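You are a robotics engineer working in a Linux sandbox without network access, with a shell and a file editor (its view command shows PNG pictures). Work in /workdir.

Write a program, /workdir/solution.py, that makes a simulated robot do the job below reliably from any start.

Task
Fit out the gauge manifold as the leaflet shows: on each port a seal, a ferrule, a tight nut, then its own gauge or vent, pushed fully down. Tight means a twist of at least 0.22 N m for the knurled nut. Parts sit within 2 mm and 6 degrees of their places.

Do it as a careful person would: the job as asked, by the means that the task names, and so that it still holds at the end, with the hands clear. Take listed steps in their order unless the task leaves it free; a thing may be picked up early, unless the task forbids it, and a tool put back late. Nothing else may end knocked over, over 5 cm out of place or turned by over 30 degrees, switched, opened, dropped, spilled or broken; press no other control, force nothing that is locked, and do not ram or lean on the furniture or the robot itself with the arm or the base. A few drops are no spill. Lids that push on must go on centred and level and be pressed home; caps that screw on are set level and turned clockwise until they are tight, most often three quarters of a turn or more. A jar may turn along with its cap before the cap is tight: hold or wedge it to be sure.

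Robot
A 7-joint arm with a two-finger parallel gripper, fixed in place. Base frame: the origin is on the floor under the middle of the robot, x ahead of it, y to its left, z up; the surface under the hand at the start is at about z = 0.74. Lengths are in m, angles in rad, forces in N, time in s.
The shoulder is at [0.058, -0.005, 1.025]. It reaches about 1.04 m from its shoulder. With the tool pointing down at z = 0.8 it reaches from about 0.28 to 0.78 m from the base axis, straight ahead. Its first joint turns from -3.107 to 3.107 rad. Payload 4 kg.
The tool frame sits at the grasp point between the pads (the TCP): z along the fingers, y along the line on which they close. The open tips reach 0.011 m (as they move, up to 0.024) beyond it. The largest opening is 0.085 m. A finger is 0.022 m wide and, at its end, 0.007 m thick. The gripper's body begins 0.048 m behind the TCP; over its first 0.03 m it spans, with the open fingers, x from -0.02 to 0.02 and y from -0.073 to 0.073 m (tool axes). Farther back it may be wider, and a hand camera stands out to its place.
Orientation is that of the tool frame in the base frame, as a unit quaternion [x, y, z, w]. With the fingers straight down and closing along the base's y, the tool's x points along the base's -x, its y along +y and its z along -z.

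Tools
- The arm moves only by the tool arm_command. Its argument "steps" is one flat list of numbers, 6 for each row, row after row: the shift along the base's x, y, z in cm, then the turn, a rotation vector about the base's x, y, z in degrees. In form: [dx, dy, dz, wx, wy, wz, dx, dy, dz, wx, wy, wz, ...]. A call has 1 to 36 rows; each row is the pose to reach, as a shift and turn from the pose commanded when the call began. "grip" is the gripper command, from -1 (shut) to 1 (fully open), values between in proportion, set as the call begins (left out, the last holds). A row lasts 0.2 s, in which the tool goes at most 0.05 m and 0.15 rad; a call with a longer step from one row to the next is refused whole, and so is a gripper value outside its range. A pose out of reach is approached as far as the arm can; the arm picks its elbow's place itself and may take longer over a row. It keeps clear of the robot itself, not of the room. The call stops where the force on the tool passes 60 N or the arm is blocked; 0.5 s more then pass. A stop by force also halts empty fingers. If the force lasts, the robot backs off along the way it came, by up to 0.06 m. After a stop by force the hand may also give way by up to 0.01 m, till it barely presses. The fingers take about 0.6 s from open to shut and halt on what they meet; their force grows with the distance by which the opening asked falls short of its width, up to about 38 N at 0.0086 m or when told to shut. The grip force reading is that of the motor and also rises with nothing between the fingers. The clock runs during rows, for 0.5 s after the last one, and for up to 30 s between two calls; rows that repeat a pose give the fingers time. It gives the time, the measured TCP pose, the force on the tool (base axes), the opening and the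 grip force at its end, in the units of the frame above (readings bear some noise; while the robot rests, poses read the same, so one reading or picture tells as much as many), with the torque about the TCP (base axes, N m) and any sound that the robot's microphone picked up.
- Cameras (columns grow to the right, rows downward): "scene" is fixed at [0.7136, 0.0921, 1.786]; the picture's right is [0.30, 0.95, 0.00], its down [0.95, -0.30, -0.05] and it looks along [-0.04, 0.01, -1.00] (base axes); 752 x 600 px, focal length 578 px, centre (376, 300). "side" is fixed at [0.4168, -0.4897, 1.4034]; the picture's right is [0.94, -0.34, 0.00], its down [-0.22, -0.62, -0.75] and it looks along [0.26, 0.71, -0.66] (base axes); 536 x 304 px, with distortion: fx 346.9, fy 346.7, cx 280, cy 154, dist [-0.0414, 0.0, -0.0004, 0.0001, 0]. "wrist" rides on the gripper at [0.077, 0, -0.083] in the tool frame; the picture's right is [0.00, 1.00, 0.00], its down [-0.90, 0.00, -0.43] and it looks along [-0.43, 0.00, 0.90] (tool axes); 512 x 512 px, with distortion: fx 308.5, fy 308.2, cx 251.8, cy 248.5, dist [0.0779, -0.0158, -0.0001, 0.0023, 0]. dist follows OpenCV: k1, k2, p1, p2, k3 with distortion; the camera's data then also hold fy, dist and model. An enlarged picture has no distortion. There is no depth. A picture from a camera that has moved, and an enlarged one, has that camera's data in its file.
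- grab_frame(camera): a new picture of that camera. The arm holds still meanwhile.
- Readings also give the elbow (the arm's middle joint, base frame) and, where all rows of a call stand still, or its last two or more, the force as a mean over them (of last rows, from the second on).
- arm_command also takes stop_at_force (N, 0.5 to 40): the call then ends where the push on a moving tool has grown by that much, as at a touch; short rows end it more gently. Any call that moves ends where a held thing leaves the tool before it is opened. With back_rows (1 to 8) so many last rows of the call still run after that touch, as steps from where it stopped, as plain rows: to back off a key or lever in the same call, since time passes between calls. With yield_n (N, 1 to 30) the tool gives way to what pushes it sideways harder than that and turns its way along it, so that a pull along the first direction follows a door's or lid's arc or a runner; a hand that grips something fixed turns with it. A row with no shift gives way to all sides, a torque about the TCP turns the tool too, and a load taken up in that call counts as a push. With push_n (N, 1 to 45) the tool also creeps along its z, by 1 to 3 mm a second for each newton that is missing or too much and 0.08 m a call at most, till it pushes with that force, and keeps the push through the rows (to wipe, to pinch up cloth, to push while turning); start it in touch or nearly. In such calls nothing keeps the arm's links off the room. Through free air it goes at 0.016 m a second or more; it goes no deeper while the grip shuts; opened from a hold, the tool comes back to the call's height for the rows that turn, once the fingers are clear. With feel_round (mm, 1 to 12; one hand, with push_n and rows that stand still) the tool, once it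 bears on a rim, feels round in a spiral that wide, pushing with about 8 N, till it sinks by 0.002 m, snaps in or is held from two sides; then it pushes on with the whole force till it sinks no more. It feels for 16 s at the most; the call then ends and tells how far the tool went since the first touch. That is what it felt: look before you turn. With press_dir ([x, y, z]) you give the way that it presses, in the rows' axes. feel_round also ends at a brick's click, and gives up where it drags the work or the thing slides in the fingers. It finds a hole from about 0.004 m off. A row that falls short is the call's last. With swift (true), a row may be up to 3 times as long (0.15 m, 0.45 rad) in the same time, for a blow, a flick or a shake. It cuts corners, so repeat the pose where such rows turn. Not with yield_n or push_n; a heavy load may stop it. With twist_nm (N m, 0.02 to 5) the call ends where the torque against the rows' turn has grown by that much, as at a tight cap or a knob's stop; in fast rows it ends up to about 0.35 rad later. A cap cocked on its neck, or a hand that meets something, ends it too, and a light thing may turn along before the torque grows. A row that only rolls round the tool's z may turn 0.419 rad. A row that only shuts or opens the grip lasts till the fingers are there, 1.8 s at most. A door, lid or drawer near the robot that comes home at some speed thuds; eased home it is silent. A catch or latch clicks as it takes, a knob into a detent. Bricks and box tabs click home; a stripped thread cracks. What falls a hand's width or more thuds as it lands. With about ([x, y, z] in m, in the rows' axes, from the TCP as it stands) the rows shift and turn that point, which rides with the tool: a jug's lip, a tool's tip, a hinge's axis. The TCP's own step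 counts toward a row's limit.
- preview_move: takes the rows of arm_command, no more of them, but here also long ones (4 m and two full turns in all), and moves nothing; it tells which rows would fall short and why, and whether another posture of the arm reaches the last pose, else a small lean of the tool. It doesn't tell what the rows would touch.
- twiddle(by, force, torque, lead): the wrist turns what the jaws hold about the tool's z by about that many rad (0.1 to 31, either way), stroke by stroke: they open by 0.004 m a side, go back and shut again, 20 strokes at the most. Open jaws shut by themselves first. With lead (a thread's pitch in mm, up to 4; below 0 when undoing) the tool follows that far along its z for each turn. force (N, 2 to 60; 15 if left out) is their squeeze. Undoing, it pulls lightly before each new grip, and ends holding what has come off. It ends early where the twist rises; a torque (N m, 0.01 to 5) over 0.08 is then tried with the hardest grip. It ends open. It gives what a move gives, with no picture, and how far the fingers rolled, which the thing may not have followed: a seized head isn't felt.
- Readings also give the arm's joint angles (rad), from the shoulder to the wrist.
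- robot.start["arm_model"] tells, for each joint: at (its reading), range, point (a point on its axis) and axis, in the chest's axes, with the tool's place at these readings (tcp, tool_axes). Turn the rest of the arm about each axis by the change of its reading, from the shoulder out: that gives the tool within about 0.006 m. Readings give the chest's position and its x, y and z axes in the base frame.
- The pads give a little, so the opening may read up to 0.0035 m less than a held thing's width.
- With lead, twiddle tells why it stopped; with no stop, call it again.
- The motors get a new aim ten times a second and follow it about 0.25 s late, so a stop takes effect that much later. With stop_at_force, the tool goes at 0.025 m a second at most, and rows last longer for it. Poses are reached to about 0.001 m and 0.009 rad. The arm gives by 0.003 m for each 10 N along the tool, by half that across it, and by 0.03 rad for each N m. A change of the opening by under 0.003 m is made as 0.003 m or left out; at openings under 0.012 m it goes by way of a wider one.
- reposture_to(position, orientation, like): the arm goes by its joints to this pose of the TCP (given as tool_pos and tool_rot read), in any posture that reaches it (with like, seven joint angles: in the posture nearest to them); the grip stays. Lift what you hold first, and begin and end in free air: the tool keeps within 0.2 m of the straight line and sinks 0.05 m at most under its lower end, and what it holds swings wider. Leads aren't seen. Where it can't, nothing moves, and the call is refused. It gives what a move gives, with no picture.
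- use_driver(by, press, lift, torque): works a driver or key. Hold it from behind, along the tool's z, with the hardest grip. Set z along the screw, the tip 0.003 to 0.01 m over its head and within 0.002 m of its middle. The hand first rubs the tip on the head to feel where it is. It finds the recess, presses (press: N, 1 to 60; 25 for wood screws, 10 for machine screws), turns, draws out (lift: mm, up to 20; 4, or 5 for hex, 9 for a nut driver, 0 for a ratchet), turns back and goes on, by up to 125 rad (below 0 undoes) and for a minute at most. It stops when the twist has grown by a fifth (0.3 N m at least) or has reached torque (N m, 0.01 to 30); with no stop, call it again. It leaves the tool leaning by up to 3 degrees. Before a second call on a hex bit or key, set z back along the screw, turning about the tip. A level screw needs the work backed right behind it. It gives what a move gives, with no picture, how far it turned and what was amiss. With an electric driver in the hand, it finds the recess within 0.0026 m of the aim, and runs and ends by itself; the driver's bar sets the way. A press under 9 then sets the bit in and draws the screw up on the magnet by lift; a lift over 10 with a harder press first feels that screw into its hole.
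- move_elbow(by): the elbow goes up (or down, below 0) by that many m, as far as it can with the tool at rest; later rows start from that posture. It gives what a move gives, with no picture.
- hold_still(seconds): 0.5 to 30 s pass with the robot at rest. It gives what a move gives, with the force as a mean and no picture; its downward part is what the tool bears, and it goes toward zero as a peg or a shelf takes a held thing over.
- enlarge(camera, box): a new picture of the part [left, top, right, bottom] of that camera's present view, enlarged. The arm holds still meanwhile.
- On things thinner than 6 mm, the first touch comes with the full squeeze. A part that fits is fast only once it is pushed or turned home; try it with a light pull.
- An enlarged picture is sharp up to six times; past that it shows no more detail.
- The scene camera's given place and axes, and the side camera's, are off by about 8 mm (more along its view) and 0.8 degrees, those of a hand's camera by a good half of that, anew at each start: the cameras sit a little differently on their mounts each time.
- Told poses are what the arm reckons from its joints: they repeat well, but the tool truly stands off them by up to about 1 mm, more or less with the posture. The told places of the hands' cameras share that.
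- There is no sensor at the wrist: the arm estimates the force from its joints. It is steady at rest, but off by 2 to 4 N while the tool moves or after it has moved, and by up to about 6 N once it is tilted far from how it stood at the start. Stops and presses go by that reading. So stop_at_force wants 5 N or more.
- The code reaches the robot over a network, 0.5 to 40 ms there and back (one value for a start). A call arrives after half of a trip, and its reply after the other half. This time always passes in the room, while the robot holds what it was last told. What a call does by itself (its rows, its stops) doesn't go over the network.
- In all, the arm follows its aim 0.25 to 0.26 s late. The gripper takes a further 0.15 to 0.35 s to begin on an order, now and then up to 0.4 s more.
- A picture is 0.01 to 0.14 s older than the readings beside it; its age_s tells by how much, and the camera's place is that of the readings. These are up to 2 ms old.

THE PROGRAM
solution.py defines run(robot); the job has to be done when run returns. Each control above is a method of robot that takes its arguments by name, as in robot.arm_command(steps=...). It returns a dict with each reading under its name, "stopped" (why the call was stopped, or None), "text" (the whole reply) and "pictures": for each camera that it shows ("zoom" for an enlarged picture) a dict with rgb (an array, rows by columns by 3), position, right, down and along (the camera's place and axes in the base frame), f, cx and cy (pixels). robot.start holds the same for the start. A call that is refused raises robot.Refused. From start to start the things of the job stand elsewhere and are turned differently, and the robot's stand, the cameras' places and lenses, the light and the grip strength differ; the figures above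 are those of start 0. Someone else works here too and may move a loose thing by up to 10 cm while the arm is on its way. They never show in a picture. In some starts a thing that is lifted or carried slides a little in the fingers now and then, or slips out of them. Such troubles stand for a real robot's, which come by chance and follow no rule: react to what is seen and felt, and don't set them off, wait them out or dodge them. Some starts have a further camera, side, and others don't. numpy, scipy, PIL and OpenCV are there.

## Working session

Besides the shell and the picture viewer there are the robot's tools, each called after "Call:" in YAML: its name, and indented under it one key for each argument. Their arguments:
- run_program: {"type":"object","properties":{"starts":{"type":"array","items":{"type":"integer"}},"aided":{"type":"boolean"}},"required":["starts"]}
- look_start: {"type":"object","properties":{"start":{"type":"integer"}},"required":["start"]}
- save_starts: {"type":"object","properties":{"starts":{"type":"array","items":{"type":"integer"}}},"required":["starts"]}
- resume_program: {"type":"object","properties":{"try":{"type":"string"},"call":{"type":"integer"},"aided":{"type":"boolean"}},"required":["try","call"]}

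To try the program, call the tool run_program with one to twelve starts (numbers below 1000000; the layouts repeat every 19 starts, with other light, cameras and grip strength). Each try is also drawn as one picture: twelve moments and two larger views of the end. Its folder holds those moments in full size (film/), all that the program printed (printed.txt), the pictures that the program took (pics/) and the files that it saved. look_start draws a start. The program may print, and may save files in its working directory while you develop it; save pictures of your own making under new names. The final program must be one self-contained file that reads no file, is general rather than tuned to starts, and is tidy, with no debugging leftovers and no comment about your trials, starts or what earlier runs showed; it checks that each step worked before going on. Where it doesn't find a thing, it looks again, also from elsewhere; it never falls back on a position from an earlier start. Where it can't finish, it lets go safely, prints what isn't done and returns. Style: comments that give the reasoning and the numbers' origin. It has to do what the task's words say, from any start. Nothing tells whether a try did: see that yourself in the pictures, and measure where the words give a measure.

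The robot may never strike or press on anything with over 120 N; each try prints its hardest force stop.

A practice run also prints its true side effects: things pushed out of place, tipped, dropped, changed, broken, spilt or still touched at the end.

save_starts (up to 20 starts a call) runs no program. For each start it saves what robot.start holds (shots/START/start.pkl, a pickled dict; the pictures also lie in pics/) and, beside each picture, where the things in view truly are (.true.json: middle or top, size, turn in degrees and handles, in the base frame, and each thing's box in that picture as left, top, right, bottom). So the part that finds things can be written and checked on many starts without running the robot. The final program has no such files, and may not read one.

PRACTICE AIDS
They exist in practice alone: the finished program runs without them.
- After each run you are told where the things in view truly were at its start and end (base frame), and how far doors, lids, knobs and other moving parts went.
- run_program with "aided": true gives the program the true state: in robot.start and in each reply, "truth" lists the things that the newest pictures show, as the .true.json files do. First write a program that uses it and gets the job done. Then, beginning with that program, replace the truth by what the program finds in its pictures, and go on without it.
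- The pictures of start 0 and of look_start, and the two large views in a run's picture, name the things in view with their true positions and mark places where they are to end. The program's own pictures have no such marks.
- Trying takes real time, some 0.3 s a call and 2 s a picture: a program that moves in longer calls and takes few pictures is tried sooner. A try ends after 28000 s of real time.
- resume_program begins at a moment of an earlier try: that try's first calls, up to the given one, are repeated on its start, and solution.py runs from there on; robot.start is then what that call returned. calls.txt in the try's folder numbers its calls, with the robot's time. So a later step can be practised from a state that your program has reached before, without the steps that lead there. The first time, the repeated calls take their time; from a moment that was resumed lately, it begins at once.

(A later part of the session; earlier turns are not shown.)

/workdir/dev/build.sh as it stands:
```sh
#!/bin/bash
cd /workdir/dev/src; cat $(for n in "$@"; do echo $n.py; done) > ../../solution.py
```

```bash
cd /workdir; sed -n 260,552p dev/src/f_job.py
```

```text
        all is still as it was. Gives the plan for it."""
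        arm, bench = self.arm, self.bench
        for looks in range(6):
            things = [thing for thing in bench.loose(shape) if not thing.askew]
            if not things:
                break
            if near is not None:
                things = [min(things, key=lambda thing: gap(thing.middle, near))]
            plan = best_plan(bench, things, seat, ignore, arm.pose)
            if plan is None:
                raise NoRoom(f"there is no room to take the {shape.name}")
            log('plan', shape.name, plan.thing.middle, 'tilt', plan.tilt / DEG, 'higher', plan.higher * 1000, 'room', plan.pick.room * 1000, plan.put.room * 1000, 'cost', plan.cost) #DEV
            if looks and gap(plan.pick.hover.p, arm.pose.p) < 0.03:
                return plan
            self.travel(plan.pick.hover, grip=arm.grip_value(open_width(shape) + 0.02))
            bench.update(arm.look())
            if shape in GAUGES and not looks and plan.thing in bench.things:   # it was not seen anew
                log('unseen', shape.name) #DEV
                self.confirm(plan.thing)
        raise Trouble(f"the {shape.name} does not stay where it is seen")

    def measure(self, thing):
        """Measures a loose part closely."""
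        shape = thing.shape
        view = self.arm.look(thing.middle, shape.radius + shape.height / 2 + 0.008)
        ways = sideways(0.5 * MM, 10) if thing.upright else on_table(0.8 * MM, 5, 2 * DEG, 3)
        pose, score = fit_shape(view, shape, thing.pose, ways)
        log('measure', shape.name, pose.p, (pose.p - thing.pose.p) * 1000, score, fit_gauge(view, shape, pose, MM, 1)[1] if shape in GAUGES else '') #DEV
        dbg(view, shape, pose, 1.0, thing.pose) #DEV
        if score < CLEAR or (shape is NUT and upended(view, pose)):
            self.doubt(thing)
            raise Trouble(f"the {shape.name} does not lie as it seemed to")
        thing.pose = pose

    def doubt(self, thing):
        """A gauge is struck off, to be found anew. A ring counts as askew, unless its place turns out bare."""
        thing.askew = True
        if thing.shape in GAUGES:
            self.bench.things.remove(thing)

    def take(self, shape, seat, ignore=(), near=None):
        """Picks a part up in such a way that it can be set down at `seat`."""
        arm = self.arm
        plan = self.hover_over(shape, seat, ignore, near)
        thing, pick = plan.thing, plan.pick
        hold = thing.pose.inverse() * pick.goal
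        # A ring behind the manifold is measured from straight above, before the hand goes down.
        hidden = shape in RINGS and not self.bench.in_sight(thing, pick.above(CAMERA))
        if hidden:
            log('hidden') #DEV
            self.view_from(thing.middle, 0.19, 0, 20)
            self.measure(thing)
            self.travel(pick.hover)
        rows = rows_between(arm.pose, pick.hover, between) + rows_between(pick.hover, pick.above, straight, 0.025)
        self.expect_free(arm.follow(rows, grip=arm.grip_value(open_width(shape))))
        self.retreat = [pick.above, pick.hover]
        if not hidden:
            self.measure(thing)
        goal = thing.pose * hold
        above = self.retreat[0] = pick.above.shifted(goal.p - pick.goal.p)
        if self.descend(goal, slow=4 * MM) and np.linalg.norm(arm.pose.p - goal.p) > 2 * MM:
            self.doubt(thing)
            raise Trouble(f"the fingers met something on the way to the {shape.name}")
        arm.grip(shut_width(shape) - 9 * MM)   # 9 mm short gives the full force
        log('grip', arm.width, arm.reply['gripper_force'], np.array(arm.reply['ft_force'])) #DEV
        self.held, self.hold = shape, thing.pose.inverse() * arm.pose
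        if not self.holding():
            self.doubt(thing)
            raise Trouble(f"the fingers missed the {shape.name}")
        self.bench.things.remove(thing)
        if gap(above.p, goal.p) > MM:
            arm.move(above, 2.5 * MM)
            log('drawn in', (arm.pose.p - above.p) * 1000, arm.reply['stopped']) #DEV
        self.withdraw()

    def holding(self):
        """The pads give by up to 3.5 mm."""
        return self.held is not None and -4.5 * MM < self.arm.width - shut_width(self.held) < 2.5 * MM

    def withdraw(self):
        """Goes back the way it came down."""
        (above, hover), self.retreat = self.retreat, None
        self.expect_free(self.arm.follow(rows_between(self.arm.pose, above, straight, 0.015)
                                         + rows_between(above, hover, straight, 0.03)))

    def check_hold(self):
        """Measures how the part sits in the fingers: it may have slid, or turned about their line."""
        arm, shape = self.arm, self.held
        if not self.holding():
            raise Trouble(f"the {shape.name} has slipped out")
        part = arm.pose * self.hold.inverse()
        view = arm.look(part(UP * shape.height / 2), shape.radius + shape.height / 2 + 0.01)
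        across = arm.pose.R[:, 1]
        ahead = unit(np.cross(across, part.axis))
        centred = part.p - across * (across @ (part.p - arm.pose.p))
        part = Pose(centred, np.array([ahead, across, np.cross(ahead, across)]).T)
        _, up, ray = sight_lines(view, part(UP * shape.height))
        if shape is SEAL:   # it can't have slid far down without falling out
            stretch, ways = np.array([1, 0.47, 1]), [slide(ahead, 0.4 * MM, 12), slide(across, 0.4 * MM, 3)]
        else:
            stretch, ways = 1.0, [slide(up, 0.4 * MM, 18), slide(across, 0.4 * MM, 3), slide(ray, 2 * MM, 3)]
        pose, score = fit_shape(view, shape, part, ways, stretch)
        # Seen along its axis, a part looks much the same when it is pitched; that takes clear proof.
        pitched, better = fit_shape(view, shape, part, ways + [swing(across, 2.5 * DEG, 5)], stretch)
        log('hold', shape.name, 'w', arm.width, (part.local(pose.p) * 1000).round(2), score, '|', (part.local(pitched.p) * 1000).round(2), 'pitch', np.degrees(np.arcsin(pitched.axis @ ahead)), better, 'tilt', np.arcsin(arm.pose.R[2, 0]) / DEG, true_hold(shape, part)) #DEV
        if better > 1.15 * score:
            pose = pitched
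        dbg(view, shape, pose, stretch, part) #DEV
        self.hold = pose.inverse() * arm.pose

    # ---- setting a part down

    def look_over(self, hover):
        """Stands back from a port, so that the camera looks down on it past the fingers."""
        back = hover.shifted(0.04 * unit(np.cross(hover.R[:, 1], UP)))
        self.travel(raised(back, self.spheres(), self.bench.table + CRUISE))

    def port_offset(self, port):
        """Where the port seems to be from here, less where it is: the arm's error in this posture."""
        arm, fitted = self.arm, self.bench.fitted[port]
        shape = NUT if NUT in fitted else PORT
        known = Pose.level(self.bench.ports[port] + UP * NUT_HOME * (shape is NUT))
        view = arm.look(known(UP * shape.height), 0.03)
        view.cover(part_corners(self.held, arm.pose * self.hold.inverse()))
        if FERRULE in fitted and shape is PORT:
            view.cover(part_corners(FERRULE, self.seat(FERRULE, port)))
        pose, score = fit_shape(view, shape, known, sideways(0.4 * MM, 5))
        log('port', port, shape.name, (pose.p - known.p) * 1000, score) #DEV
        dbg(view, shape, pose, 1.0, known) #DEV
        if score < CLEAR and self.held in RINGS:   # a gauge in the hand may hide the port, but a ring never does
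            fitted.append(self.held)
            raise NoRoom(f"a {self.held.name} seems to have fallen onto the port")
        return pose.p - known.p if score > CLEAR else np.zeros(3)

    def approach(self, seat, ignore):
        approach = best_approach(self.bench, Thing(self.held, seat), self.hold, ignore, self.arm.pose)
        if approach is None:
            raise NoRoom(f"there is no room to set the {self.held.name} down")
        return approach

    def come_down(self, approach):
        arm = self.arm
        self.expect_free(arm.follow(rows_between(arm.pose, approach.hover, between)
                                    + rows_between(approach.hover, approach.above, straight, 0.02)))
        self.retreat = [approach.above, approach.hover]

    def let_go(self):
        """The squeeze is eased off first, so that a seal slides down between the pads, level.
        The gripper makes a step of under 3 mm only by way of a wider opening."""
        self.arm.grip(self.arm.width + 3.5 * MM)
        self.arm.grip(open_width(self.held))
        self.held = None
        self.withdraw()

    def press_in(self, goal):
        """Lowers the held part to its place. A ring that lands on the rim stays 3 mm high, and then
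        feels for the hole. A gauge need only be 10 mm into its nut: let go, it lines itself up."""
        arm, gauge = self.arm, self.held in GAUGES
        # Going on past its place by 3 mm, the arm's give presses it with 10 N.
        self.descend(goal.shifted(-UP * 3 * MM), slow=0.04 if gauge else 0.012, pace=1.5 * MM if gauge else MM)
        log('short', (arm.pose.p[2] - goal.p[2]) * 1000) #DEV
        allowed = (20 if gauge else 2.2) * MM
        if self.holding() and arm.pose.p[2] - goal.p[2] > allowed:
            arm.feel_round(3 * MM, 10)
            log('feel', (arm.pose.p - goal.p) * 1000, arm.reply['stopped']) #DEV
        if not self.holding() or arm.pose.p[2] - goal.p[2] > allowed or gap(arm.pose.p, goal.p) > 5 * MM:
            raise Trouble(f"the {self.held.name} does not go in")

    def put(self, port):
        """Sets the held part on the port."""
        shape = self.held
        seat = self.seat(shape, port)
        self.look_over(self.approach(seat, [port]).hover)
        self.check_hold()
        seat = seat.shifted(self.port_offset(port))
        seat = seat.shifted(globals().get('OFFSET', np.zeros(3)) @ self.arm.pose.R.T) #DEV
        approach = self.approach(seat, [port])
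        self.come_down(approach)
        if shape is SEAL:
            self.descend(approach.goal)
        else:
            self.press_in(approach.goal)
        self.bench.fitted[port].append(shape)
        self.let_go()

    def set_aside(self, seat):
        """Sets the held part down on the mat."""
        self.travel(self.approach(seat, []).hover)
        self.check_hold()
        approach = self.approach(seat, [])
        self.come_down(approach)
        self.descend(approach.goal.shifted(-UP * MM))
        self.bench.things.append(Thing(self.held, seat))
        self.let_go()

    def free_hand(self):
        """Sets down what the hand holds, wherever there is room; a little high if the tips stand out."""
        for high, lying in itertools.product((0, 4 * MM, 10 * MM), (False, True)[:1 + (self.held in GAUGES)]):
            for seat in (seat.shifted(UP * high) for seat in self.bench.free_seats(self.held, lying)):
                if best_approach(self.bench, Thing(self.held, seat), self.hold, [], self.arm.pose):
                    return self.set_aside(seat)
        raise Trouble(f"there is no room to set the {self.held.name} down")

    def move_aside(self, thing, useful=lambda moved: True):
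        """Moves a part to free mat, standing if it can be; tells whether there was a useful place."""
        for lying in (False, True)[:1 + (not thing.upright)]:
            for seat in self.bench.free_seats(thing.shape, lying):
                if (gap(seat.p, thing.pose.p) > 0.03 and best_plan(self.bench, [thing], seat, [], self.arm.pose)
                        and useful(Thing(thing.shape, seat))):
                    log('set aside', thing.shape.name, thing.middle, seat.p, lying) #DEV
                    self.take(thing.shape, seat, near=thing.middle)
                    self.set_aside(seat)
                    return True

    def make_room(self, works, around):
        """Moves aside the one loose thing near these points without which `works(ignore)` holds."""
        def distance(thing):
            return min(gap(thing.middle, point) for point in around)

        near = sorted((thing for thing in self.bench.things if MM < distance(thing) < 0.2), key=distance)
        return any(works([thing]) and self.move_aside(thing) for thing in near)

    # ---- rings that have fallen

    def tries_at(self, point):
        return sum(gap(point, other) < 0.02 for other in self.in_vain)

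    def examine(self, thing):
        """Looks straight down on a ring that is askew; gives it as it lies, and whether it is upended."""
        arm, bench, shape = self.arm, self.bench, thing.shape
        bench.things.remove(thing)
        self.view_from(thing.middle, 0.19, 0, 20)
        strays = [stray for stray in bench.strays(arm.look(thing.middle, 0.06), shape)
                  if gap(stray.middle, thing.middle) < 0.04]
        thing = min(strays, key=lambda stray: gap(stray.middle, thing.middle), default=thing)
        if shape is NUT and not thing.steep:   # on the board or on a port it has no patch of its own, but edges
            view = arm.look(thing.middle, 0.04)
            if upended(view, thing.pose):
                return thing, True
            strays = strays or fit_shape(view, NUT, thing.pose, sideways(0.6 * MM, 10))[1] > CLEAR
        if not strays:
            self.in_vain.append(thing.middle)
            raise Trouble(f"there is no {shape.name} where one seemed to be")
        return thing, False

    def plan_righting(self, thing, flip, ignore=()):
        """A low and steep grasp, if need be 7 mm off the ring's middle, away from what it leans on.
        Gives the plan and the place where the ring is to go, or nothing."""
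        offsets = circle(7 * MM, n=12)
        away = offsets[self.bench.clearance((thing.pose(UP * 0.01) + offsets)[:, None], ignore=ignore).argmax()]
        seats = self.bench.free_seats(thing.shape, lying=flip)[:8 if flip else 2]
        options = []
        for rise, offset, seat in itertools.product(np.arange(0, 16, 2) * MM, (0 * away, away), seats):
            cost = 0.5 * rise / MM + offset.any()
            if all(cost + 0.3 < total for total, *_ in options):
                shifted = replace(thing, pose=thing.pose.shifted(UP * rise + offset))
                plan = best_plan(self.bench, [shifted], seat, ignore, self.arm.pose)
                options += [(cost + plan.cost, plan, seat)] if plan else []
                log('righting', thing.shape.name, thing.pose.p, 'steep', thing.steep, 'flip', flip, 'rise', rise * 1000, offset, 'tilt', plan.tilt / DEG, plan.higher, 'seat', seat.p, options[-1][0]) if plan else 0 #DEV
        return min(options, key=lambda option: option[0], default=())[1:]

    def right(self, thing):
        """Does one thing towards laying a fallen ring flat on free mat. A grasp that has failed is
        followed by a drag, and the other way about; after eight failures the ring is given up."""
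        bench, shape = self.bench, thing.shape
        thing, flip = self.examine(thing)
        tries = self.tries_at(thing.middle)
        if tries >= 8:
            raise NoRoom(f"the fallen {shape.name} can't be got at")
        choice = self.plan_righting(thing, flip)
        low = thing.pose.p[2] < bench.table + 8 * MM   # on the mat or a bracket, it has no way to fall
        drag = low and (tries % 2 or not choice) and best_drag(bench, thing)
        self.in_vain.append(thing.middle)
        if choice and not drag and self.pinch(thing, choice[0]):
            self.in_vain.pop()
            return self.lay_flat(choice[1], flip)
        if drag:
            self.drag(*drag)
            return self.find_again(shape, thing.middle + drag[1])
        bench.things.append(thing)
        if not choice and not self.make_room(lambda ignore: self.plan_righting(thing, flip, [thing, *ignore]),
                                             [thing.middle]):
            raise NoRoom(f"there is no room to take the fallen {shape.name}")

    def pinch(self, thing, plan):
        """Takes a ring as it lies, by its faces or across; tells whether the fingers have a proper hold."""
        arm, shape = self.arm, thing.shape
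        self.travel(plan.pick.hover, grip=arm.grip_value(open_width(shape)))
        self.come_down(plan.pick)
        # The tips feel for what it lies on; but open, they would pass a port's rim and shut on the port.
        on_port = gap(thing.middle, np.array(self.bench.ports)).min() < PORT.radius
        self.descend(plan.pick.goal.shifted(-UP * (0 if on_port else 3.5 * MM)), slow=8 * MM)
        if MM < arm.grip(0) < shape.height + 2 * MM or -1.7 * MM < arm.width - shut_width(shape) < 5 * MM:
```

```bash
cd /workdir; ls runs | tail -30; cat dev/lg.sh dev/pm3.py dev/pm2.py; ls runs/081_start1044; cat runs/081_start1044/printed.txt; grep -n -i "60\|force" runs/081_start1044/calls.txt | head -20
```

```text
080_start1030
080_start1031
080_start1032
080_start1033
080_start1034
080_start1035
081_start1036
081_start1037
081_start1038
081_start1039
081_start1040
081_start1041
081_start1042
081_start1043
081_start1044
081_start1045
081_start1046
081_start1047
082_start215
082_start216
082_start217
082_start218
082_start219
082_start220
082_start221
082_start222
082_start223
082_start224
082_start225
082_start226
#!/bin/bash
# lg.sh RUN a b [width]
awk -v a=$2 -v b=$3 '{n=substr($1,2,length($1)-2)+0; if(n>=a&&n<=b) print}' /workdir/runs/$1/log.txt | grep -v "\] travel\|\] things\|\] stroke" | cut -c1-${4:-200}
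"""pm3.py RUN a b [size] : all zoom pictures of calls a..b"""
import sys,cv2,numpy as np,glob
run,a,b=sys.argv[1],int(sys.argv[2]),int(sys.argv[3]); S=int(sys.argv[4]) if len(sys.argv)>4 else 230
calls=[int(l.split()[0]) for l in open(f'/workdir/runs/{run}/calls.txt') if 'enlarge' in l]
have=dict(zip(calls,sorted(glob.glob(f'/workdir/runs/{run}/pics/*_zoom.png'),key=lambda f:int(f.split('/')[-1].split('_')[0]))))
ims=[]
for m,f in have.items():
    if a<=m<=b and not (m-1 in have and m-2 in have):
        im=cv2.resize(cv2.imread(f),(S,S),interpolation=cv2.INTER_AREA); cv2.putText(im,'%d'%m,(5,20),0,0.7,(0,0,255),2); ims.append(im)
W=1610//S
while len(ims)%W: ims.append(np.zeros_like(ims[0]))
cv2.imwrite('/workdir/v/a.png',np.vstack([np.hstack(ims[i:i+W]) for i in range(0,len(ims),W)]))
import sys,cv2,numpy as np,glob
ims=[]
for a in sys.argv[1:]:
    run,ns=a.split(':')
    for n in ns.split(','):
        n=int(n); fs=sorted(glob.glob(f'/workdir/runs/{run}/p*_zoom.jpg')); have={int(f.split('/')[-1][1:].split('_')[0]):f for f in fs}
        if not have:
            calls=[int(l.split()[0]) for l in open(f'/workdir/runs/{run}/calls.txt') if 'enlarge' in l]
            have=dict(zip(calls,sorted(glob.glob(f'/workdir/runs/{run}/pics/*_zoom.png'),key=lambda f:int(f.split('/')[-1].split('_')[0]))))
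        m=max(k for k in have if k<=n)
        im=cv2.resize(cv2.imread(have[m]),(400,400)); cv2.putText(im,'%s:%d'%(run.split('start')[1],m),(8,26),0,0.8,(0,0,255),2); ims.append(im)
while len(ims)%4: ims.append(np.zeros_like(ims[0]))
cv2.imwrite('/workdir/v/a.png',np.vstack([np.hstack(ims[i:i+4]) for i in range(0,len(ims),4)]))
calls.txt
film
film.png
pics
printed.txt
solution.py
Setting the vent fitting aside: stopped in row 6: the held thing left the tool; the commanded pose is now the measured one
Port 2, nut: stopped in row 9: the held thing left the tool; the commanded pose is now the measured one
Port 2, nut: not in its place
Port 2, nut: the nut does not lie as it seemed to
Port 2, nut: stopped in row 5: the held thing left the tool; the commanded pose is now the measured one
Port 2, nut: the nut does not lie as it seemed to
60:60 105.2 s enlarge
160:160 262.8 s enlarge
260:260 473.4 s arm_command
360:360 576.4 s arm_command
460:460 854.2 s enlarge
462:462 860.5 s arm_command
515:515 960.9 s arm_command
560:560 1034.1 s arm_command
576:576 1060.6 s arm_command
600:600 1098.7 s enlarge
601:601 1099.9 s arm_command
602:602 1101.8 s arm_command
603:603 1103.3 s arm_command
604:604 1105.1 s arm_command
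605:605 1106.3 s arm_command
606:606 1108.1 s arm_command
607:607 1109.2 s arm_command
608:608 1111.1 s arm_command
609:609 1112.7 s arm_command
660:660 1211.4 s arm_command
```

View /workdir/runs/081_start1044/film.png

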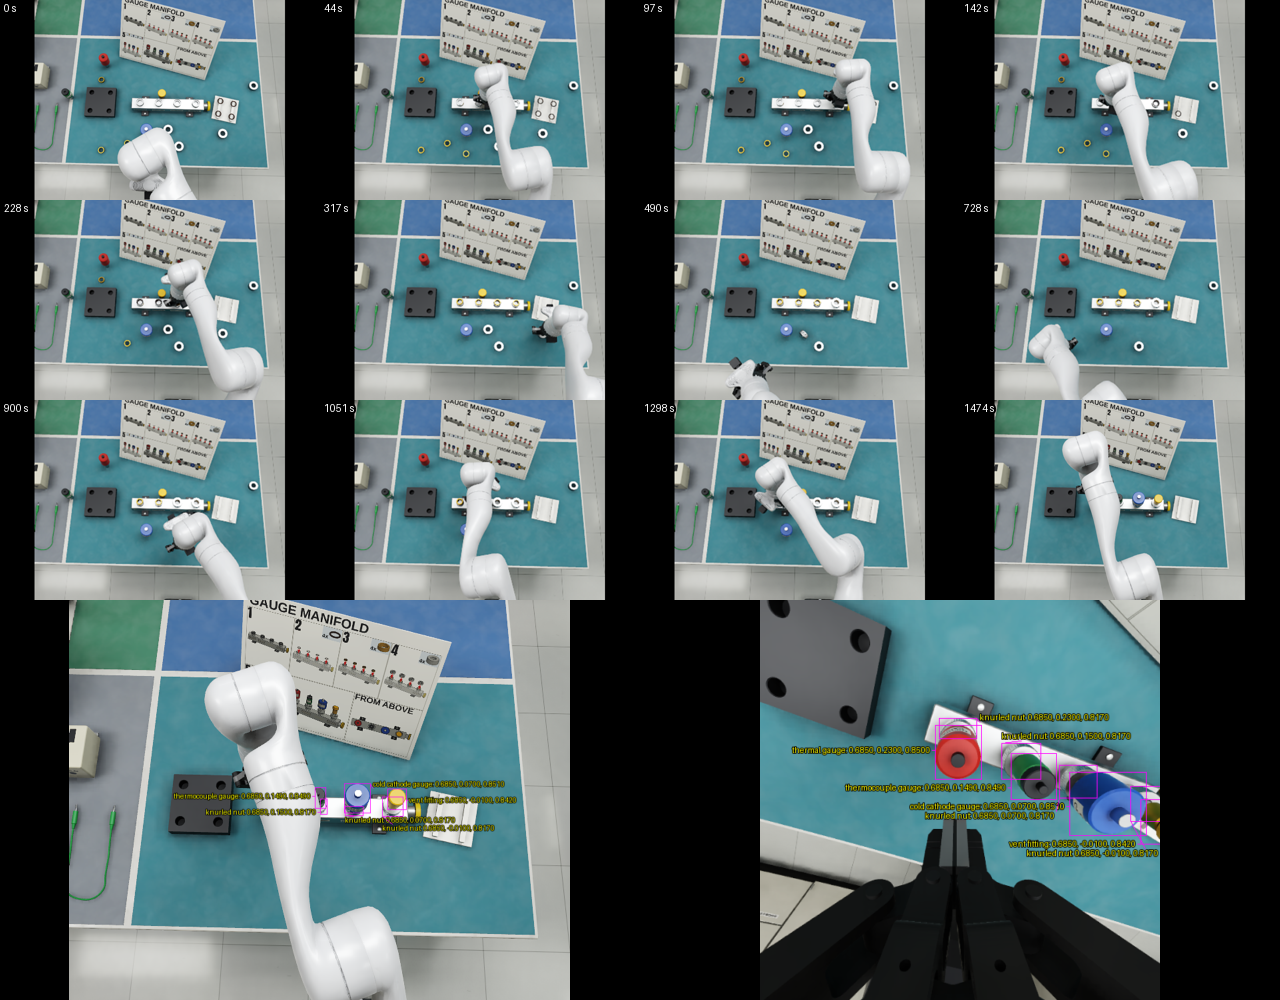

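```bash
cd /workdir; cat dev/b.sh dev/r.sh; cat dev/src/rec.py | head -120; awk '{printf "%s:%s(%s) ", $1, $4, $2} END {print ""}' runs/081_start1044/calls.txt | sed 's/arm_command/a/g; s/enlarge/E/g' | cut -c1-200
```

```text
#!/bin/bash
/workdir/dev/build.sh a_head b_vision c_world d_arm e_plan f_job "$@" rec; python3 -m pyflakes /workdir/solution.py 2>/dev/null; python3 -c "exec(open('/workdir/solution.py').read())"
#!/bin/bash
# r.sh statefile [extra sources]
st=$1; shift; /workdir/dev/b.sh "$@"; echo "STATE = $(cat $st)" >> /workdir/solution.py

# ---- development only: record every call
_LOG=None
def log(*a):
    global _LOG
    if _LOG is None: _LOG=open('log.txt','w')
    print('[%d]'%REC.n,*[('%.4g'%x if isinstance(x,(float,np.floating)) else x) for x in a],file=_LOG,flush=True)
import pickle as _pk, time as _tm, traceback as _tb
class _Rec:
    def __init__(s, robot):
        s._r = robot; s.start = robot.start; s.Refused = robot.Refused; s.n = 0; s.t0=_tm.time()
        s.f = open('rec.pkl', 'wb'); s._put('start', {}, robot.start)
    def _put(s, name, kw, o):
        o = dict(o)
        if o.get('pictures'):
            pics = {}
            for k, p in o['pictures'].items():
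                fn = None
                if name in ('start', 'enlarge', 'grab_frame'):
                    fn = 'p%04d_%s.jpg' % (s.n, k)
                    cv2.imwrite(fn, np.ascontiguousarray(p['rgb'][:, :, ::-1]), [cv2.IMWRITE_JPEG_QUALITY, 96, cv2.IMWRITE_JPEG_SAMPLING_FACTOR, cv2.IMWRITE_JPEG_SAMPLING_FACTOR_444])
                pics[k] = dict(p, rgb=fn)
            o['pictures'] = pics
        _pk.dump((name, kw, o), s.f); s.f.flush()
    def __getattr__(s, name):
        fn = getattr(s._r, name)
        def call(**kw):
            s.n += 1
            try: o = fn(**kw)
            except s.Refused as e:
                s._put(name, kw, {'refused': str(e)}); raise
            s._put(name, kw, o); s.last = o; return o
        return call
_run = run
def run(robot):
    global REC
    REC = _Rec(robot)
    np.set_printoptions(precision=4, suppress=True, linewidth=200)
    if 'STATE' in globals():
        REC.start = robot.hold_still(seconds=0.5)
    _run(REC)
    print('calls', REC.n, 'wall %.0f' % (_tm.time() - REC.t0))
def true_hold(shape, part):
    m = part(UP * shape.height / 2)
    T = [t for t in REC.last.get('truth') or [] if shape.name in t['name'] and np.linalg.norm(np.array(t['centre']) - m) < 0.03]
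    return T and 'TRUE %s tilt %s' % (((part.local(T[0]['centre']) - UP * shape.height / 2) * 1000).round(1), T[0]['tilt'])
def dbg(view, shape, pose, stretch=1.0, nominal=None):
    with open('fits.pkl', 'ab') as f: _pk.dump((REC.n, shape.name, _pl(pose), _pl(nominal), _pl(view.camera), cv2.imencode('.png', view.unseen)[1], view.gain), f)
    im = view.rgb[:, :, ::-1].copy(); im[view.unseen > 0] //= 2
    for u in view.pixels(pose(shape.edges(pose.local(view.camera.p) / stretch)[0] * stretch)): cv2.circle(im, (int(round(u[0])), int(round(u[1]))), 1, (0, 0, 255), -1)
    cv2.putText(im, str(REC.n), (5, 30), 0, 1, (255, 255, 255), 2)
    cv2.imwrite('d%04d.jpg' % REC.n, im)
def _pl(p): return None if p is None else (p.p.tolist(), p.R.tolist())
def checkpoint(f):
    b = f.bench
    open('state_%04d.txt' % REC.n, 'w').write(repr(dict(mount=f.arm.mount.tolist(), gain=f.arm.gain.tolist(), poses=[_pl(p) for p in (b.manifold, b.rack, b.board, b.leaflet)],
        things=[(t.shape.name, _pl(t.pose), float(t.score)) for t in b.things], fitted=[[s.name for s in x] for x in b.fitted], done=[(getattr(s, 'name', s), p) for s, p in f.done], spots=b.spots.round(4).tolist())))
def restore(f):
    P = lambda p: p and Pose(np.array(p[0]), np.array(p[1])); N = {s.name: s for s in RINGS + GAUGES}
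    f.arm.mount = np.array(STATE['mount']); f.arm.gain = np.array(STATE['gain']); m, *rest = map(P, STATE['poses'])
    b = f.bench = Bench(m); b.rack, b.board, b.leaflet = rest
    b.things = [Thing(N[n], P(p), s) for n, p, s in STATE['things']]; b.fitted = [[N[n] for n in x] for x in STATE['fitted']]
    f.done = {(N.get(s, TIGHTEN), p) for s, p in STATE['done']}; b.spots = np.array(STATE.get('spots', b.spots))
    return f
1:reposture_to(8.3) 2:E(8.4) 3:a(10.6) 4:E(10.6) 5:E(10.6) 6:a(12.4) 7:E(12.4) 8:E(12.5) 9:a(16.0) 10:E(16.0) 11:E(16.1) 12:a(22.4) 13:E(22.4) 14:E(22.5) 15:a(25.2) 16:E(25.2) 17:E(25.3) 18:a(28.8) 19
```

```bash
cd /workdir; dev/b.sh; wc -l solution.py
```

```text
2182 solution.py
```

Call:
run_program:
  starts: [1044,1043]
  aided: true

```text
start 1044: the program ran to its end; ended at 1149 s after 539 calls; force stops 0; side effects: none; picture: runs/083_start1044/film.png
truly, at the start (base frame, m): rubber seal middle [0.701, -0.187, 0.757], turned -102.0 degrees; brass ferrule middle [0.516, 0.282, 0.745], turned 55.0 degrees; thermal gauge middle [0.877, 0.398, 0.794], turned 172.0 degrees; rubber seal middle [0.713, -0.129, 0.757], turned -102.0 degrees; brass ferrule middle [0.473, 0.198, 0.745], turned 87.0 degrees; thermocouple gauge middle [0.717, 0.548, 0.793], turned -31.0 degrees; rubber seal middle [0.642, -0.175, 0.757], turned -102.0 degrees; brass ferrule middle [0.484, 0.392, 0.745], turned 139.0 degrees; cold cathode gauge middle [0.564, 0.197, 0.795], turned -106.0 degrees; rubber seal middle [0.655, -0.117, 0.757], turned -102.0 degrees; brass ferrule middle [0.805, 0.418, 0.745], turned 121.0 degrees; vent fitting middle [0.722, 0.137, 0.786], turned -58.0 degrees; knurled nut middle [0.579, 0.106, 0.749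], turned 151.0 degrees; knurled nut middle [0.791, -0.284, 0.749], turned 143.0 degrees; knurled nut middle [0.567, -0.133, 0.749], turned 129.0 degrees; knurled nut middle [0.507, 0.058, 0.749], turned 46.0 degrees
truly, at the end (base frame, m): rubber seal middle [0.685, 0.07, 0.81], turned -101.0 degrees; brass ferrule middle [0.685, 0.07, 0.817], turned 56.0 degrees; thermal gauge middle [0.685, 0.23, 0.85], turned 132.0 degrees; rubber seal middle [0.685, 0.15, 0.81], turned -110.0 degrees; brass ferrule middle [0.685, -0.01, 0.817], turned 66.0 degrees; thermocouple gauge middle [0.685, 0.15, 0.849], turned -91.0 degrees; rubber seal middle [0.685, -0.01, 0.81], turned -100.0 degrees; brass ferrule middle [0.685, 0.15, 0.817], turned 97.0 degrees; cold cathode gauge middle [0.685, 0.07, 0.851], turned -116.0 degrees; rubber seal middle [0.685, 0.23, 0.81], turned -104.0 degrees; brass ferrule middle [0.685, 0.23, 0.817], turned 90.0 degrees; vent fitting middle [0.685, -0.01, 0.842], turned -53.0 degrees; knurled nut middle [0.685, 0.07, 0.817], turned 127.0 degrees; knurled nut middle [0.685, 0.23, 0.817], turned 146.0 degrees; knurled nut middle [0.685, -0.01, 0.817], turned 132.0 degrees; knurled nut middle [0.685, 0.15, 0.817], turned 34.0 degrees
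Port 1, nut: stopped in row 6: the held thing left the tool; the commanded pose is now the measured one
calls 539 wall 1193

start 1043: the program ran to its end; ended at 1059 s after 508 calls; force stops 0; side effects: none; picture: runs/083_start1043/film.png
truly, at the start (base frame, m): rubber seal middle [0.617, -0.231, 0.757], turned -76.0 degrees; brass ferrule middle [0.533, 0.052, 0.745], turned -138.0 degrees; thermal gauge middle [0.483, 0.49, 0.794], turned 121.0 degrees; rubber seal middle [0.603, -0.173, 0.757], turned -76.0 degrees; brass ferrule middle [0.678, 0.031, 0.745], turned -115.0 degrees; thermocouple gauge middle [0.667, 0.264, 0.793], turned 170.0 degrees; rubber seal middle [0.559, -0.245, 0.757], turned -76.0 degrees; brass ferrule middle [0.651, 0.107, 0.745], turned -83.0 degrees; cold cathode gauge middle [0.386, 0.378, 0.795], turned 75.0 degrees; rubber seal middle [0.545, -0.187, 0.757], turned -76.0 degrees; brass ferrule middle [0.444, -0.05, 0.745], turned -47.0 degrees; vent fitting middle [0.442, 0.145, 0.786], turned -105.0 degrees; knurled nut middle [0.407, -0.122, 0.749], turned -1.0 degrees; knurled nut middle [0.675, 0.201, 0.749], turned 51.0 degrees; knurled nut middle [0.76, -0.244, 0.749], turned 58.0 degrees; knurled nut middle [0.502, -0.322, 0.749], turned 78.0 degrees
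truly, at the end (base frame, m): rubber seal middle [0.585, 0.02, 0.81], turned -81.0 degrees; brass ferrule middle [0.585, -0.06, 0.817], turned -137.0 degrees; thermal gauge middle [0.585, 0.18, 0.85], turned 124.0 degrees; rubber seal middle [0.585, 0.18, 0.81], turned -85.0 degrees; brass ferrule middle [0.585, 0.02, 0.817], turned -141.0 degrees; thermocouple gauge middle [0.585, 0.1, 0.849], turned 157.0 degrees; rubber seal middle [0.585, 0.1, 0.81], turned -77.0 degrees; brass ferrule middle [0.585, 0.179, 0.817], turned -88.0 degrees; cold cathode gauge middle [0.585, 0.02, 0.851], turned 65.0 degrees; rubber seal middle [0.585, -0.06, 0.81], turned -81.0 degrees; brass ferrule middle [0.585, 0.1, 0.817], turned -47.0 degrees; vent fitting middle [0.585, -0.06, 0.842], turned -110.0 degrees; knurled nut middle [0.585, 0.18, 0.817], turned -5.0 degrees; knurled nut middle [0.585, -0.06, 0.817], turned -16.0 degrees; knurled nut middle [0.585, 0.1, 0.817], turned 44.0 degrees; knurled nut middle [0.585, 0.02, 0.817], turned 44.0 degrees
Port 4, ferrule: stopped in row 9: the held thing left the tool; the commanded pose is now the measured one
calls 508 wall 1082
```

```bash
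cd /workdir; awk '{printf "%s:%s(%s) ", $1, $4, $2} END {print ""}' runs/081_start1044/calls.txt | sed 's/arm_command/a/g; s/enlarge/E/g' | tr ' ' '\n' | sed -n 170,470p | tr '\n' ' '; python3 dev/pm3.py 081_start1044 170 470 160
```

```text
170:E(277.5) 171:a(279.5) 172:a(283.7) 173:a(285.2) 174:a(286.1) 175:a(288.1) 176:a(290.2) 177:E(290.2) 178:a(293.1) 179:E(293.2) 180:a(295.4) 181:E(295.4) 182:a(298.0) 183:E(298.0) 184:a(301.5) 185:E(301.5) 186:a(305.9) 187:a(307.0) 188:a(308.7) 189:a(309.9) 190:a(311.6) 191:E(311.6) 192:a(314.9) 193:E(314.9) 194:a(317.4) 195:E(317.4) 196:a(320.2) 197:a(321.3) 198:a(323.7) 199:a(325.5) 200:E(325.5) 201:E(325.9) 202:a(328.0) 203:a(332.1) 204:a(333.6) 205:a(334.8) 206:a(336.7) 207:a(338.3) 208:E(338.3) 209:a(342.7) 210:a(344.5) 211:a(346.8) 212:E(346.8) 213:a(348.5) 214:a(353.2) 215:a(355.2) 216:a(359.7) 217:a(361.3) 218:a(365.8) 219:a(367.8) 220:a(372.3) 221:a(374.3) 222:a(378.9) 223:a(380.4) 224:a(385.0) 225:a(386.6) 226:a(391.2) 227:a(392.9) 228:a(397.5) 229:a(398.6) 230:a(403.2) 231:a(404.7) 232:a(409.3) 233:a(410.9) 234:a(415.4) 235:a(416.5) 236:a(421.1) 237:a(422.2) 238:a(426.8) 239:a(427.9) 240:a(432.4) 241:E(432.4) 242:a(434.1) 243:a(438.7) 244:a(439.8) 245:a(444.4) 246:a(446.0) 247:a(450.5) 248:a(451.6) 249:a(456.2) 250:E(456.2) 251:a(458.1) 252:a(461.4) 253:E(461.4) 254:a(463.7) 255:E(463.8) 256:a(466.6) 257:a(467.7) 258:a(470.0) 259:a(471.1) 260:a(473.4) 261:E(473.4) 262:a(475.8) 263:E(475.8) 264:a(477.4) 265:E(477.4) 266:a(479.9) 267:E(479.9) 268:a(483.8) 269:E(483.8) 270:a(486.9) 271:E(486.9) 272:a(489.7) 273:E(489.8) 274:a(493.6) 275:E(493.6) 276:a(496.9) 277:E(496.9) 278:a(501.0) 279:E(501.0) 280:a(504.5) 281:E(504.5) 282:a(507.3) 283:E(507.3) 284:a(510.4) 285:E(510.4) 286:a(513.4) 287:E(513.4) 288:a(516.0) 289:E(516.0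) 290:a(519.0) 291:E(519.1) 292:E(519.1) 293:E(519.1) 294:E(519.1) 295:E(519.2) 296:E(519.2) 297:a(521.6) 298:E(521.6) 299:E(521.6) 300:E(521.7) 301:E(521.7) 302:E(521.7) 303:E(521.7) 304:a(525.5) 305:E(525.6) 306:E(525.6) 307:E(525.6) 308:E(525.6) 309:E(525.7) 310:E(525.7) 311:a(528.5) 312:E(528.5) 313:E(528.5) 314:E(528.6) 315:E(528.6) 316:E(528.6) 317:E(528.6) 318:a(530.9) 319:E(530.9) 320:E(530.9) 321:E(530.9) 322:E(530.9) 323:E(531.0) 324:E(531.0) 325:a(534.2) 326:E(534.2) 327:E(534.2) 328:E(534.3) 329:E(534.3) 330:E(534.3) 331:E(534.3) 332:a(537.6) 333:E(537.6) 334:E(537.6) 335:E(537.7) 336:E(537.7) 337:E(537.7) 338:E(537.7) 339:a(541.8) 340:E(541.8) 341:E(541.8) 342:E(541.8) 343:E(541.9) 344:E(541.9) 345:E(541.9) 346:a(544.8) 347:E(544.8) 348:a(548.9) 349:a(551.2) 350:a(554.7) 351:a(556.5) 352:a(558.8) 353:a(561.4) 354:a(563.7) 355:a(568.6) 356:a(569.6) 357:a(570.8) 358:a(572.1) 359:a(574.5) 360:a(576.4) 361:a(580.3) 362:a(582.7) 363:a(585.2) 364:E(585.2) 365:a(587.5) 366:E(587.6) 367:a(590.0) 368:E(590.0) 369:a(592.0) 370:a(593.8) 371:E(593.8) 372:a(595.7) 373:E(595.7) 374:E(595.8) 375:a(629.3) 376:a(631.6) 377:a(635.2) 378:a(636.8) 379:a(639.1) 380:a(640.6) 381:a(641.9) 382:a(645.5) 383:E(645.5) 384:a(647.9) 385:E(647.9) 386:a(650.3) 387:E(650.3) 388:a(652.4) 389:a(654.1) 390:E(654.1) 391:a(655.8) 392:E(655.8) 393:E(655.9) 394:a(689.4) 395:a(691.7) 396:a(695.2) 397:a(696.9) 398:a(699.2) 399:a(703.6) 400:a(705.9) 401:a(710.8) 402:a(711.8) 403:a(713.2) 404:a(714.3) 405:a(716.7) 406:a(721.2) 407:a(725.1) 408:a(727.5) 409:a(730.0) 410:E(730.1) 411:a(732.3) 412:E(732.4) 413:a(734.8) 414:E(734.8) 415:a(737.9) 416:a(739.0) 417:a(741.3) 418:a(744.5) 419:E(744.5) 420:E(745.1) 421:a(747.2) 422:a(751.3) 423:a(753.2) 424:a(754.1) 425:a(756.0) 426:a(758.0) 427:E(758.0) 428:a(762.5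) 429:a(764.2) 430:a(766.3) 431:E(766.4) 432:a(768.0) 433:a(772.8) 434:a(774.8) 435:a(779.3) 436:a(781.0) 437:a(785.5) 438:a(787.5) 439:a(792.0) 440:a(793.7) 441:a(798.2) 442:a(800.5) 443:a(805.0) 444:a(806.7) 445:a(811.2) 446:a(812.7) 447:a(817.3) 448:a(818.9) 449:a(823.5) 450:a(825.5) 451:a(830.0) 452:a(831.6) 453:a(836.2) 454:a(837.7) 455:a(842.3) 456:a(843.9) 457:a(848.5) 458:a(849.6) 459:a(854.2) 460:E(854.2) 461:a(855.9) 462:a(860.5) 463:a(861.6) 464:a(866.1) 465:a(867.7) 466:a(872.3) 467:a(873.7) 468:a(878.3) 469:E(878.3) 470:a(880.3) 
```

View /workdir/v/a.png

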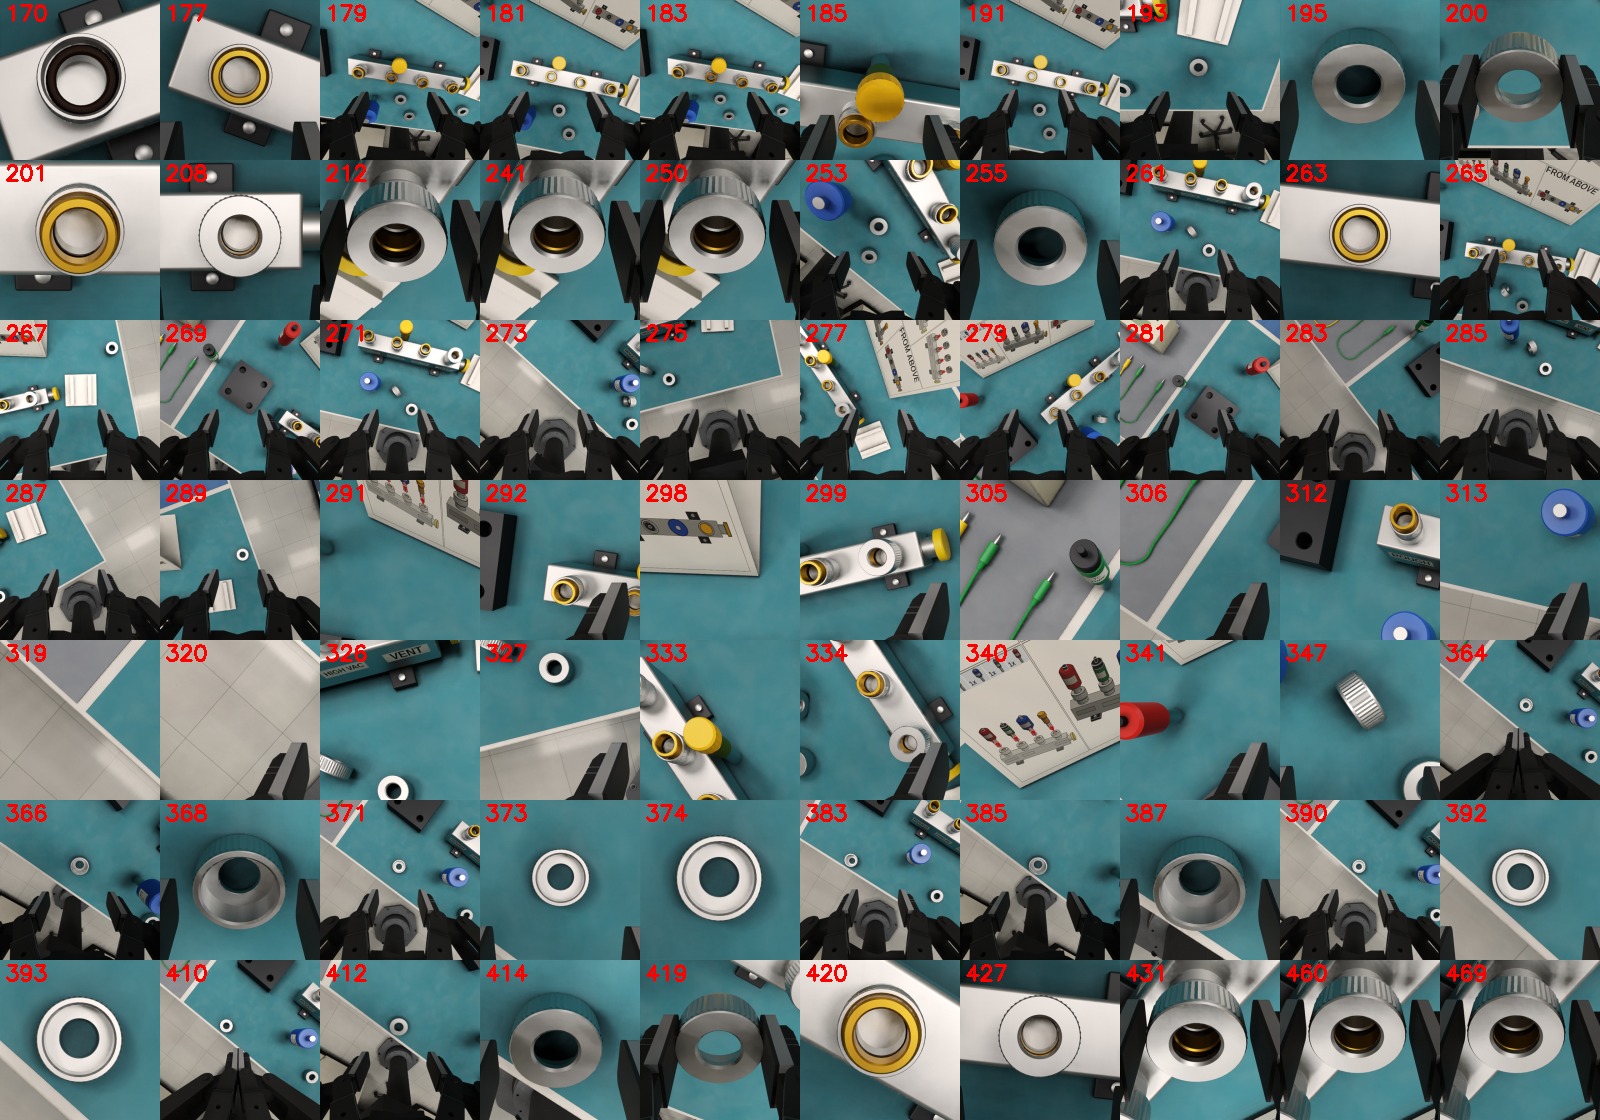

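```bash
cd /workdir; cat > solution.py <<'E'
def run(robot):
    s = robot.start
    print(s["time_s"], s["stopped"], s["tool_pos"], s["ft_force"], s["width"])
E
awk '{printf "%s:%s(%s) ", $1, $4, $2} END {print ""}' runs/081_start1044/calls.txt | sed 's/arm_command/a/g; s/enlarge/E/g' | tr ' ' '\n' | sed -n 470,800p | tr '\n' ' '
```

```text
470:a(880.3) 471:a(888.0) 472:E(888.0) 473:a(893.5) 474:E(893.5) 475:a(896.6) 476:a(897.7) 477:a(900.1) 478:a(902.3) 479:E(902.3) 480:E(902.9) 481:a(904.9) 482:a(909.0) 483:a(910.7) 484:a(911.6) 485:a(913.5) 486:a(915.5) 487:E(915.5) 488:a(917.2) 489:a(919.0) 490:a(921.3) 491:E(921.3) 492:a(923.0) 493:a(924.8) 494:a(926.3) 495:a(928.2) 496:a(929.8) 497:a(931.6) 498:a(932.8) 499:a(934.6) 500:a(936.3) 501:a(938.1) 502:a(939.6) 503:a(941.5) 504:a(943.1) 505:a(945.0) 506:a(946.1) 507:a(948.0) 508:a(949.6) 509:a(951.4) 510:a(952.6) 511:a(954.4) 512:a(956.1) 513:a(957.9) 514:a(959.0) 515:a(960.9) 516:a(962.0) 517:a(963.9) 518:a(965.0) 519:a(966.8) 520:a(968.5) 521:a(970.3) 522:a(971.5) 523:a(973.3) 524:a(974.9) 525:a(976.8) 526:a(977.9) 527:a(979.8) 528:a(981.4) 529:a(983.2) 530:a(984.4) 531:a(986.2) 532:a(987.8) 533:a(989.7) 534:a(991.1) 535:a(993.0) 536:a(994.6) 537:a(996.5) 538:a(997.9) 539:a(999.7) 540:a(1001.4) 541:a(1003.2) 542:a(1004.4) 543:a(1006.2) 544:a(1007.8) 545:a(1009.7) 546:a(1011.2) 547:a(1013.1) 548:a(1014.7) 549:a(1016.6) 550:a(1017.7) 551:a(1019.5) 552:a(1021.2) 553:a(1023.0) 554:a(1024.2) 555:a(1026.0) 556:a(1027.6) 557:a(1029.5) 558:a(1030.6) 559:a(1032.5) 560:a(1034.1) 561:a(1035.9) 562:a(1037.1) 563:a(1038.9) 564:a(1040.6) 565:a(1042.4) 566:a(1044.5) 567:a(1046.3) 568:a(1048.2) 569:a(1050.0) 570:a(1051.1) 571:a(1053.0) 572:a(1054.1) 573:a(1056.0) 574:a(1057.1) 575:a(1058.9) 576:a(1060.6) 577:a(1062.4) 578:a(1064.0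) 579:a(1065.8) 580:a(1067.5) 581:a(1069.3) 582:a(1070.4) 583:a(1072.3) 584:a(1073.9) 585:a(1075.8) 586:a(1077.2) 587:a(1079.0) 588:a(1080.7) 589:a(1082.5) 590:a(1083.7) 591:a(1085.5) 592:a(1087.1) 593:a(1089.0) 594:a(1090.4) 595:a(1092.3) 596:a(1093.9) 597:a(1095.7) 598:a(1096.9) 599:a(1098.7) 600:E(1098.7) 601:a(1099.9) 602:a(1101.8) 603:a(1103.3) 604:a(1105.1) 605:a(1106.3) 606:a(1108.1) 607:a(1109.2) 608:a(1111.1) 609:a(1112.7) 610:a(1114.6) 611:a(1115.7) 612:a(1117.5) 613:a(1119.2) 614:a(1121.0) 615:a(1122.2) 616:a(1124.0) 617:a(1125.7) 618:a(1127.6) 619:a(1129.0) 620:a(1130.9) 621:a(1132.5) 622:a(1134.3) 623:a(1135.5) 624:a(1137.3) 625:a(1139.0) 626:a(1140.8) 627:a(1142.4) 628:a(1144.3) 629:E(1144.3) 630:a(1146.3) 631:a(1149.9) 632:E(1150.0) 633:a(1152.4) 634:E(1152.4) 635:a(1155.2) 636:a(1156.3) 637:a(1158.7) 638:a(1162.5) 639:E(1162.5) 640:E(1163.1) 641:a(1165.1) 642:a(1169.2) 643:a(1170.7) 644:a(1171.8) 645:a(1173.7) 646:a(1175.1) 647:E(1175.1) 648:a(1179.6) 649:a(1181.3) 650:a(1183.6) 651:E(1183.7) 652:a(1185.5) 653:a(1190.3) 654:a(1192.2) 655:a(1197.0) 656:a(1198.6) 657:a(1203.4) 658:a(1204.9) 659:a(1209.8) 660:a(1211.4) 661:a(1216.2) 662:a(1218.0) 663:a(1222.8) 664:a(1224.4) 665:a(1229.2) 666:a(1231.2) 667:a(1236.0) 668:a(1237.6) 669:a(1242.4) 670:a(1244.0) 671:a(1248.8) 672:a(1250.4) 673:a(1255.4) 674:a(1256.5) 675:a(1261.3) 676:a(1262.9) 677:a(1267.7) 678:a(1268.8) 679:a(1273.7) 680:E(1273.7) 681:a(1275.3) 682:a(1280.2) 683:a(1281.1) 684:a(1285.8) 685:a(1287.5) 686:a(1292.3) 687:a(1293.2) 688:a(1298.0) 689:E(1298.0) 690:a(1300.0) 691:a(1308.4) 692:E(1308.4) 693:a(1311.0) 694:E(1311.0) 695:a(1315.4) 696:a(1316.5) 697:a(1318.8) 698:a(1320.7) 699:E(1320.7) 700:E(1321.3) 701:a(1323.3) 702:a(1330.0) 703:a(1331.5) 704:a(1332.6) 705:a(1334.5) 706:a(1336.3) 707:E(1336.3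) 708:a(1337.9) 709:a(1343.4) 710:a(1345.2) 711:a(1349.0) 712:E(1349.1) 713:a(1351.4) 714:E(1351.4) 715:a(1355.8) 716:a(1357.1) 717:a(1359.7) 718:a(1361.5) 719:E(1361.5) 720:E(1362.2) 721:a(1364.3) 722:a(1371.0) 723:a(1373.0) 724:a(1373.9) 725:a(1375.8) 726:a(1377.3) 727:E(1377.4) 728:a(1379.0) 729:a(1384.5) 730:a(1386.3) 731:a(1391.2) 732:E(1391.2) 733:a(1392.6) 734:E(1392.6) 735:E(1392.7) 736:a(1394.5) 737:E(1394.5) 738:a(1397.1) 739:E(1397.1) 740:a(1401.5) 741:a(1402.8) 742:a(1405.4) 743:a(1408.4) 744:E(1408.4) 745:E(1408.8) 746:a(1410.9) 747:a(1417.8) 748:a(1418.9) 749:a(1420.0) 750:a(1421.8) 751:a(1423.7) 752:E(1423.7) 753:a(1425.4) 754:a(1430.9) 755:a(1432.6) 756:a(1436.1) 757:E(1436.2) 758:a(1438.5) 759:E(1438.6) 760:a(1442.9) 761:a(1444.8) 762:a(1447.3) 763:a(1449.7) 764:E(1449.7) 765:E(1450.1) 766:a(1452.1) 767:a(1457.1) 768:a(1458.3) 769:a(1459.4) 770:a(1461.1) 771:a(1463.5) 772:E(1463.5) 773:a(1465.2) 774:a(1470.8) 775:a(1472.5) 776:a(1473.8)  
```

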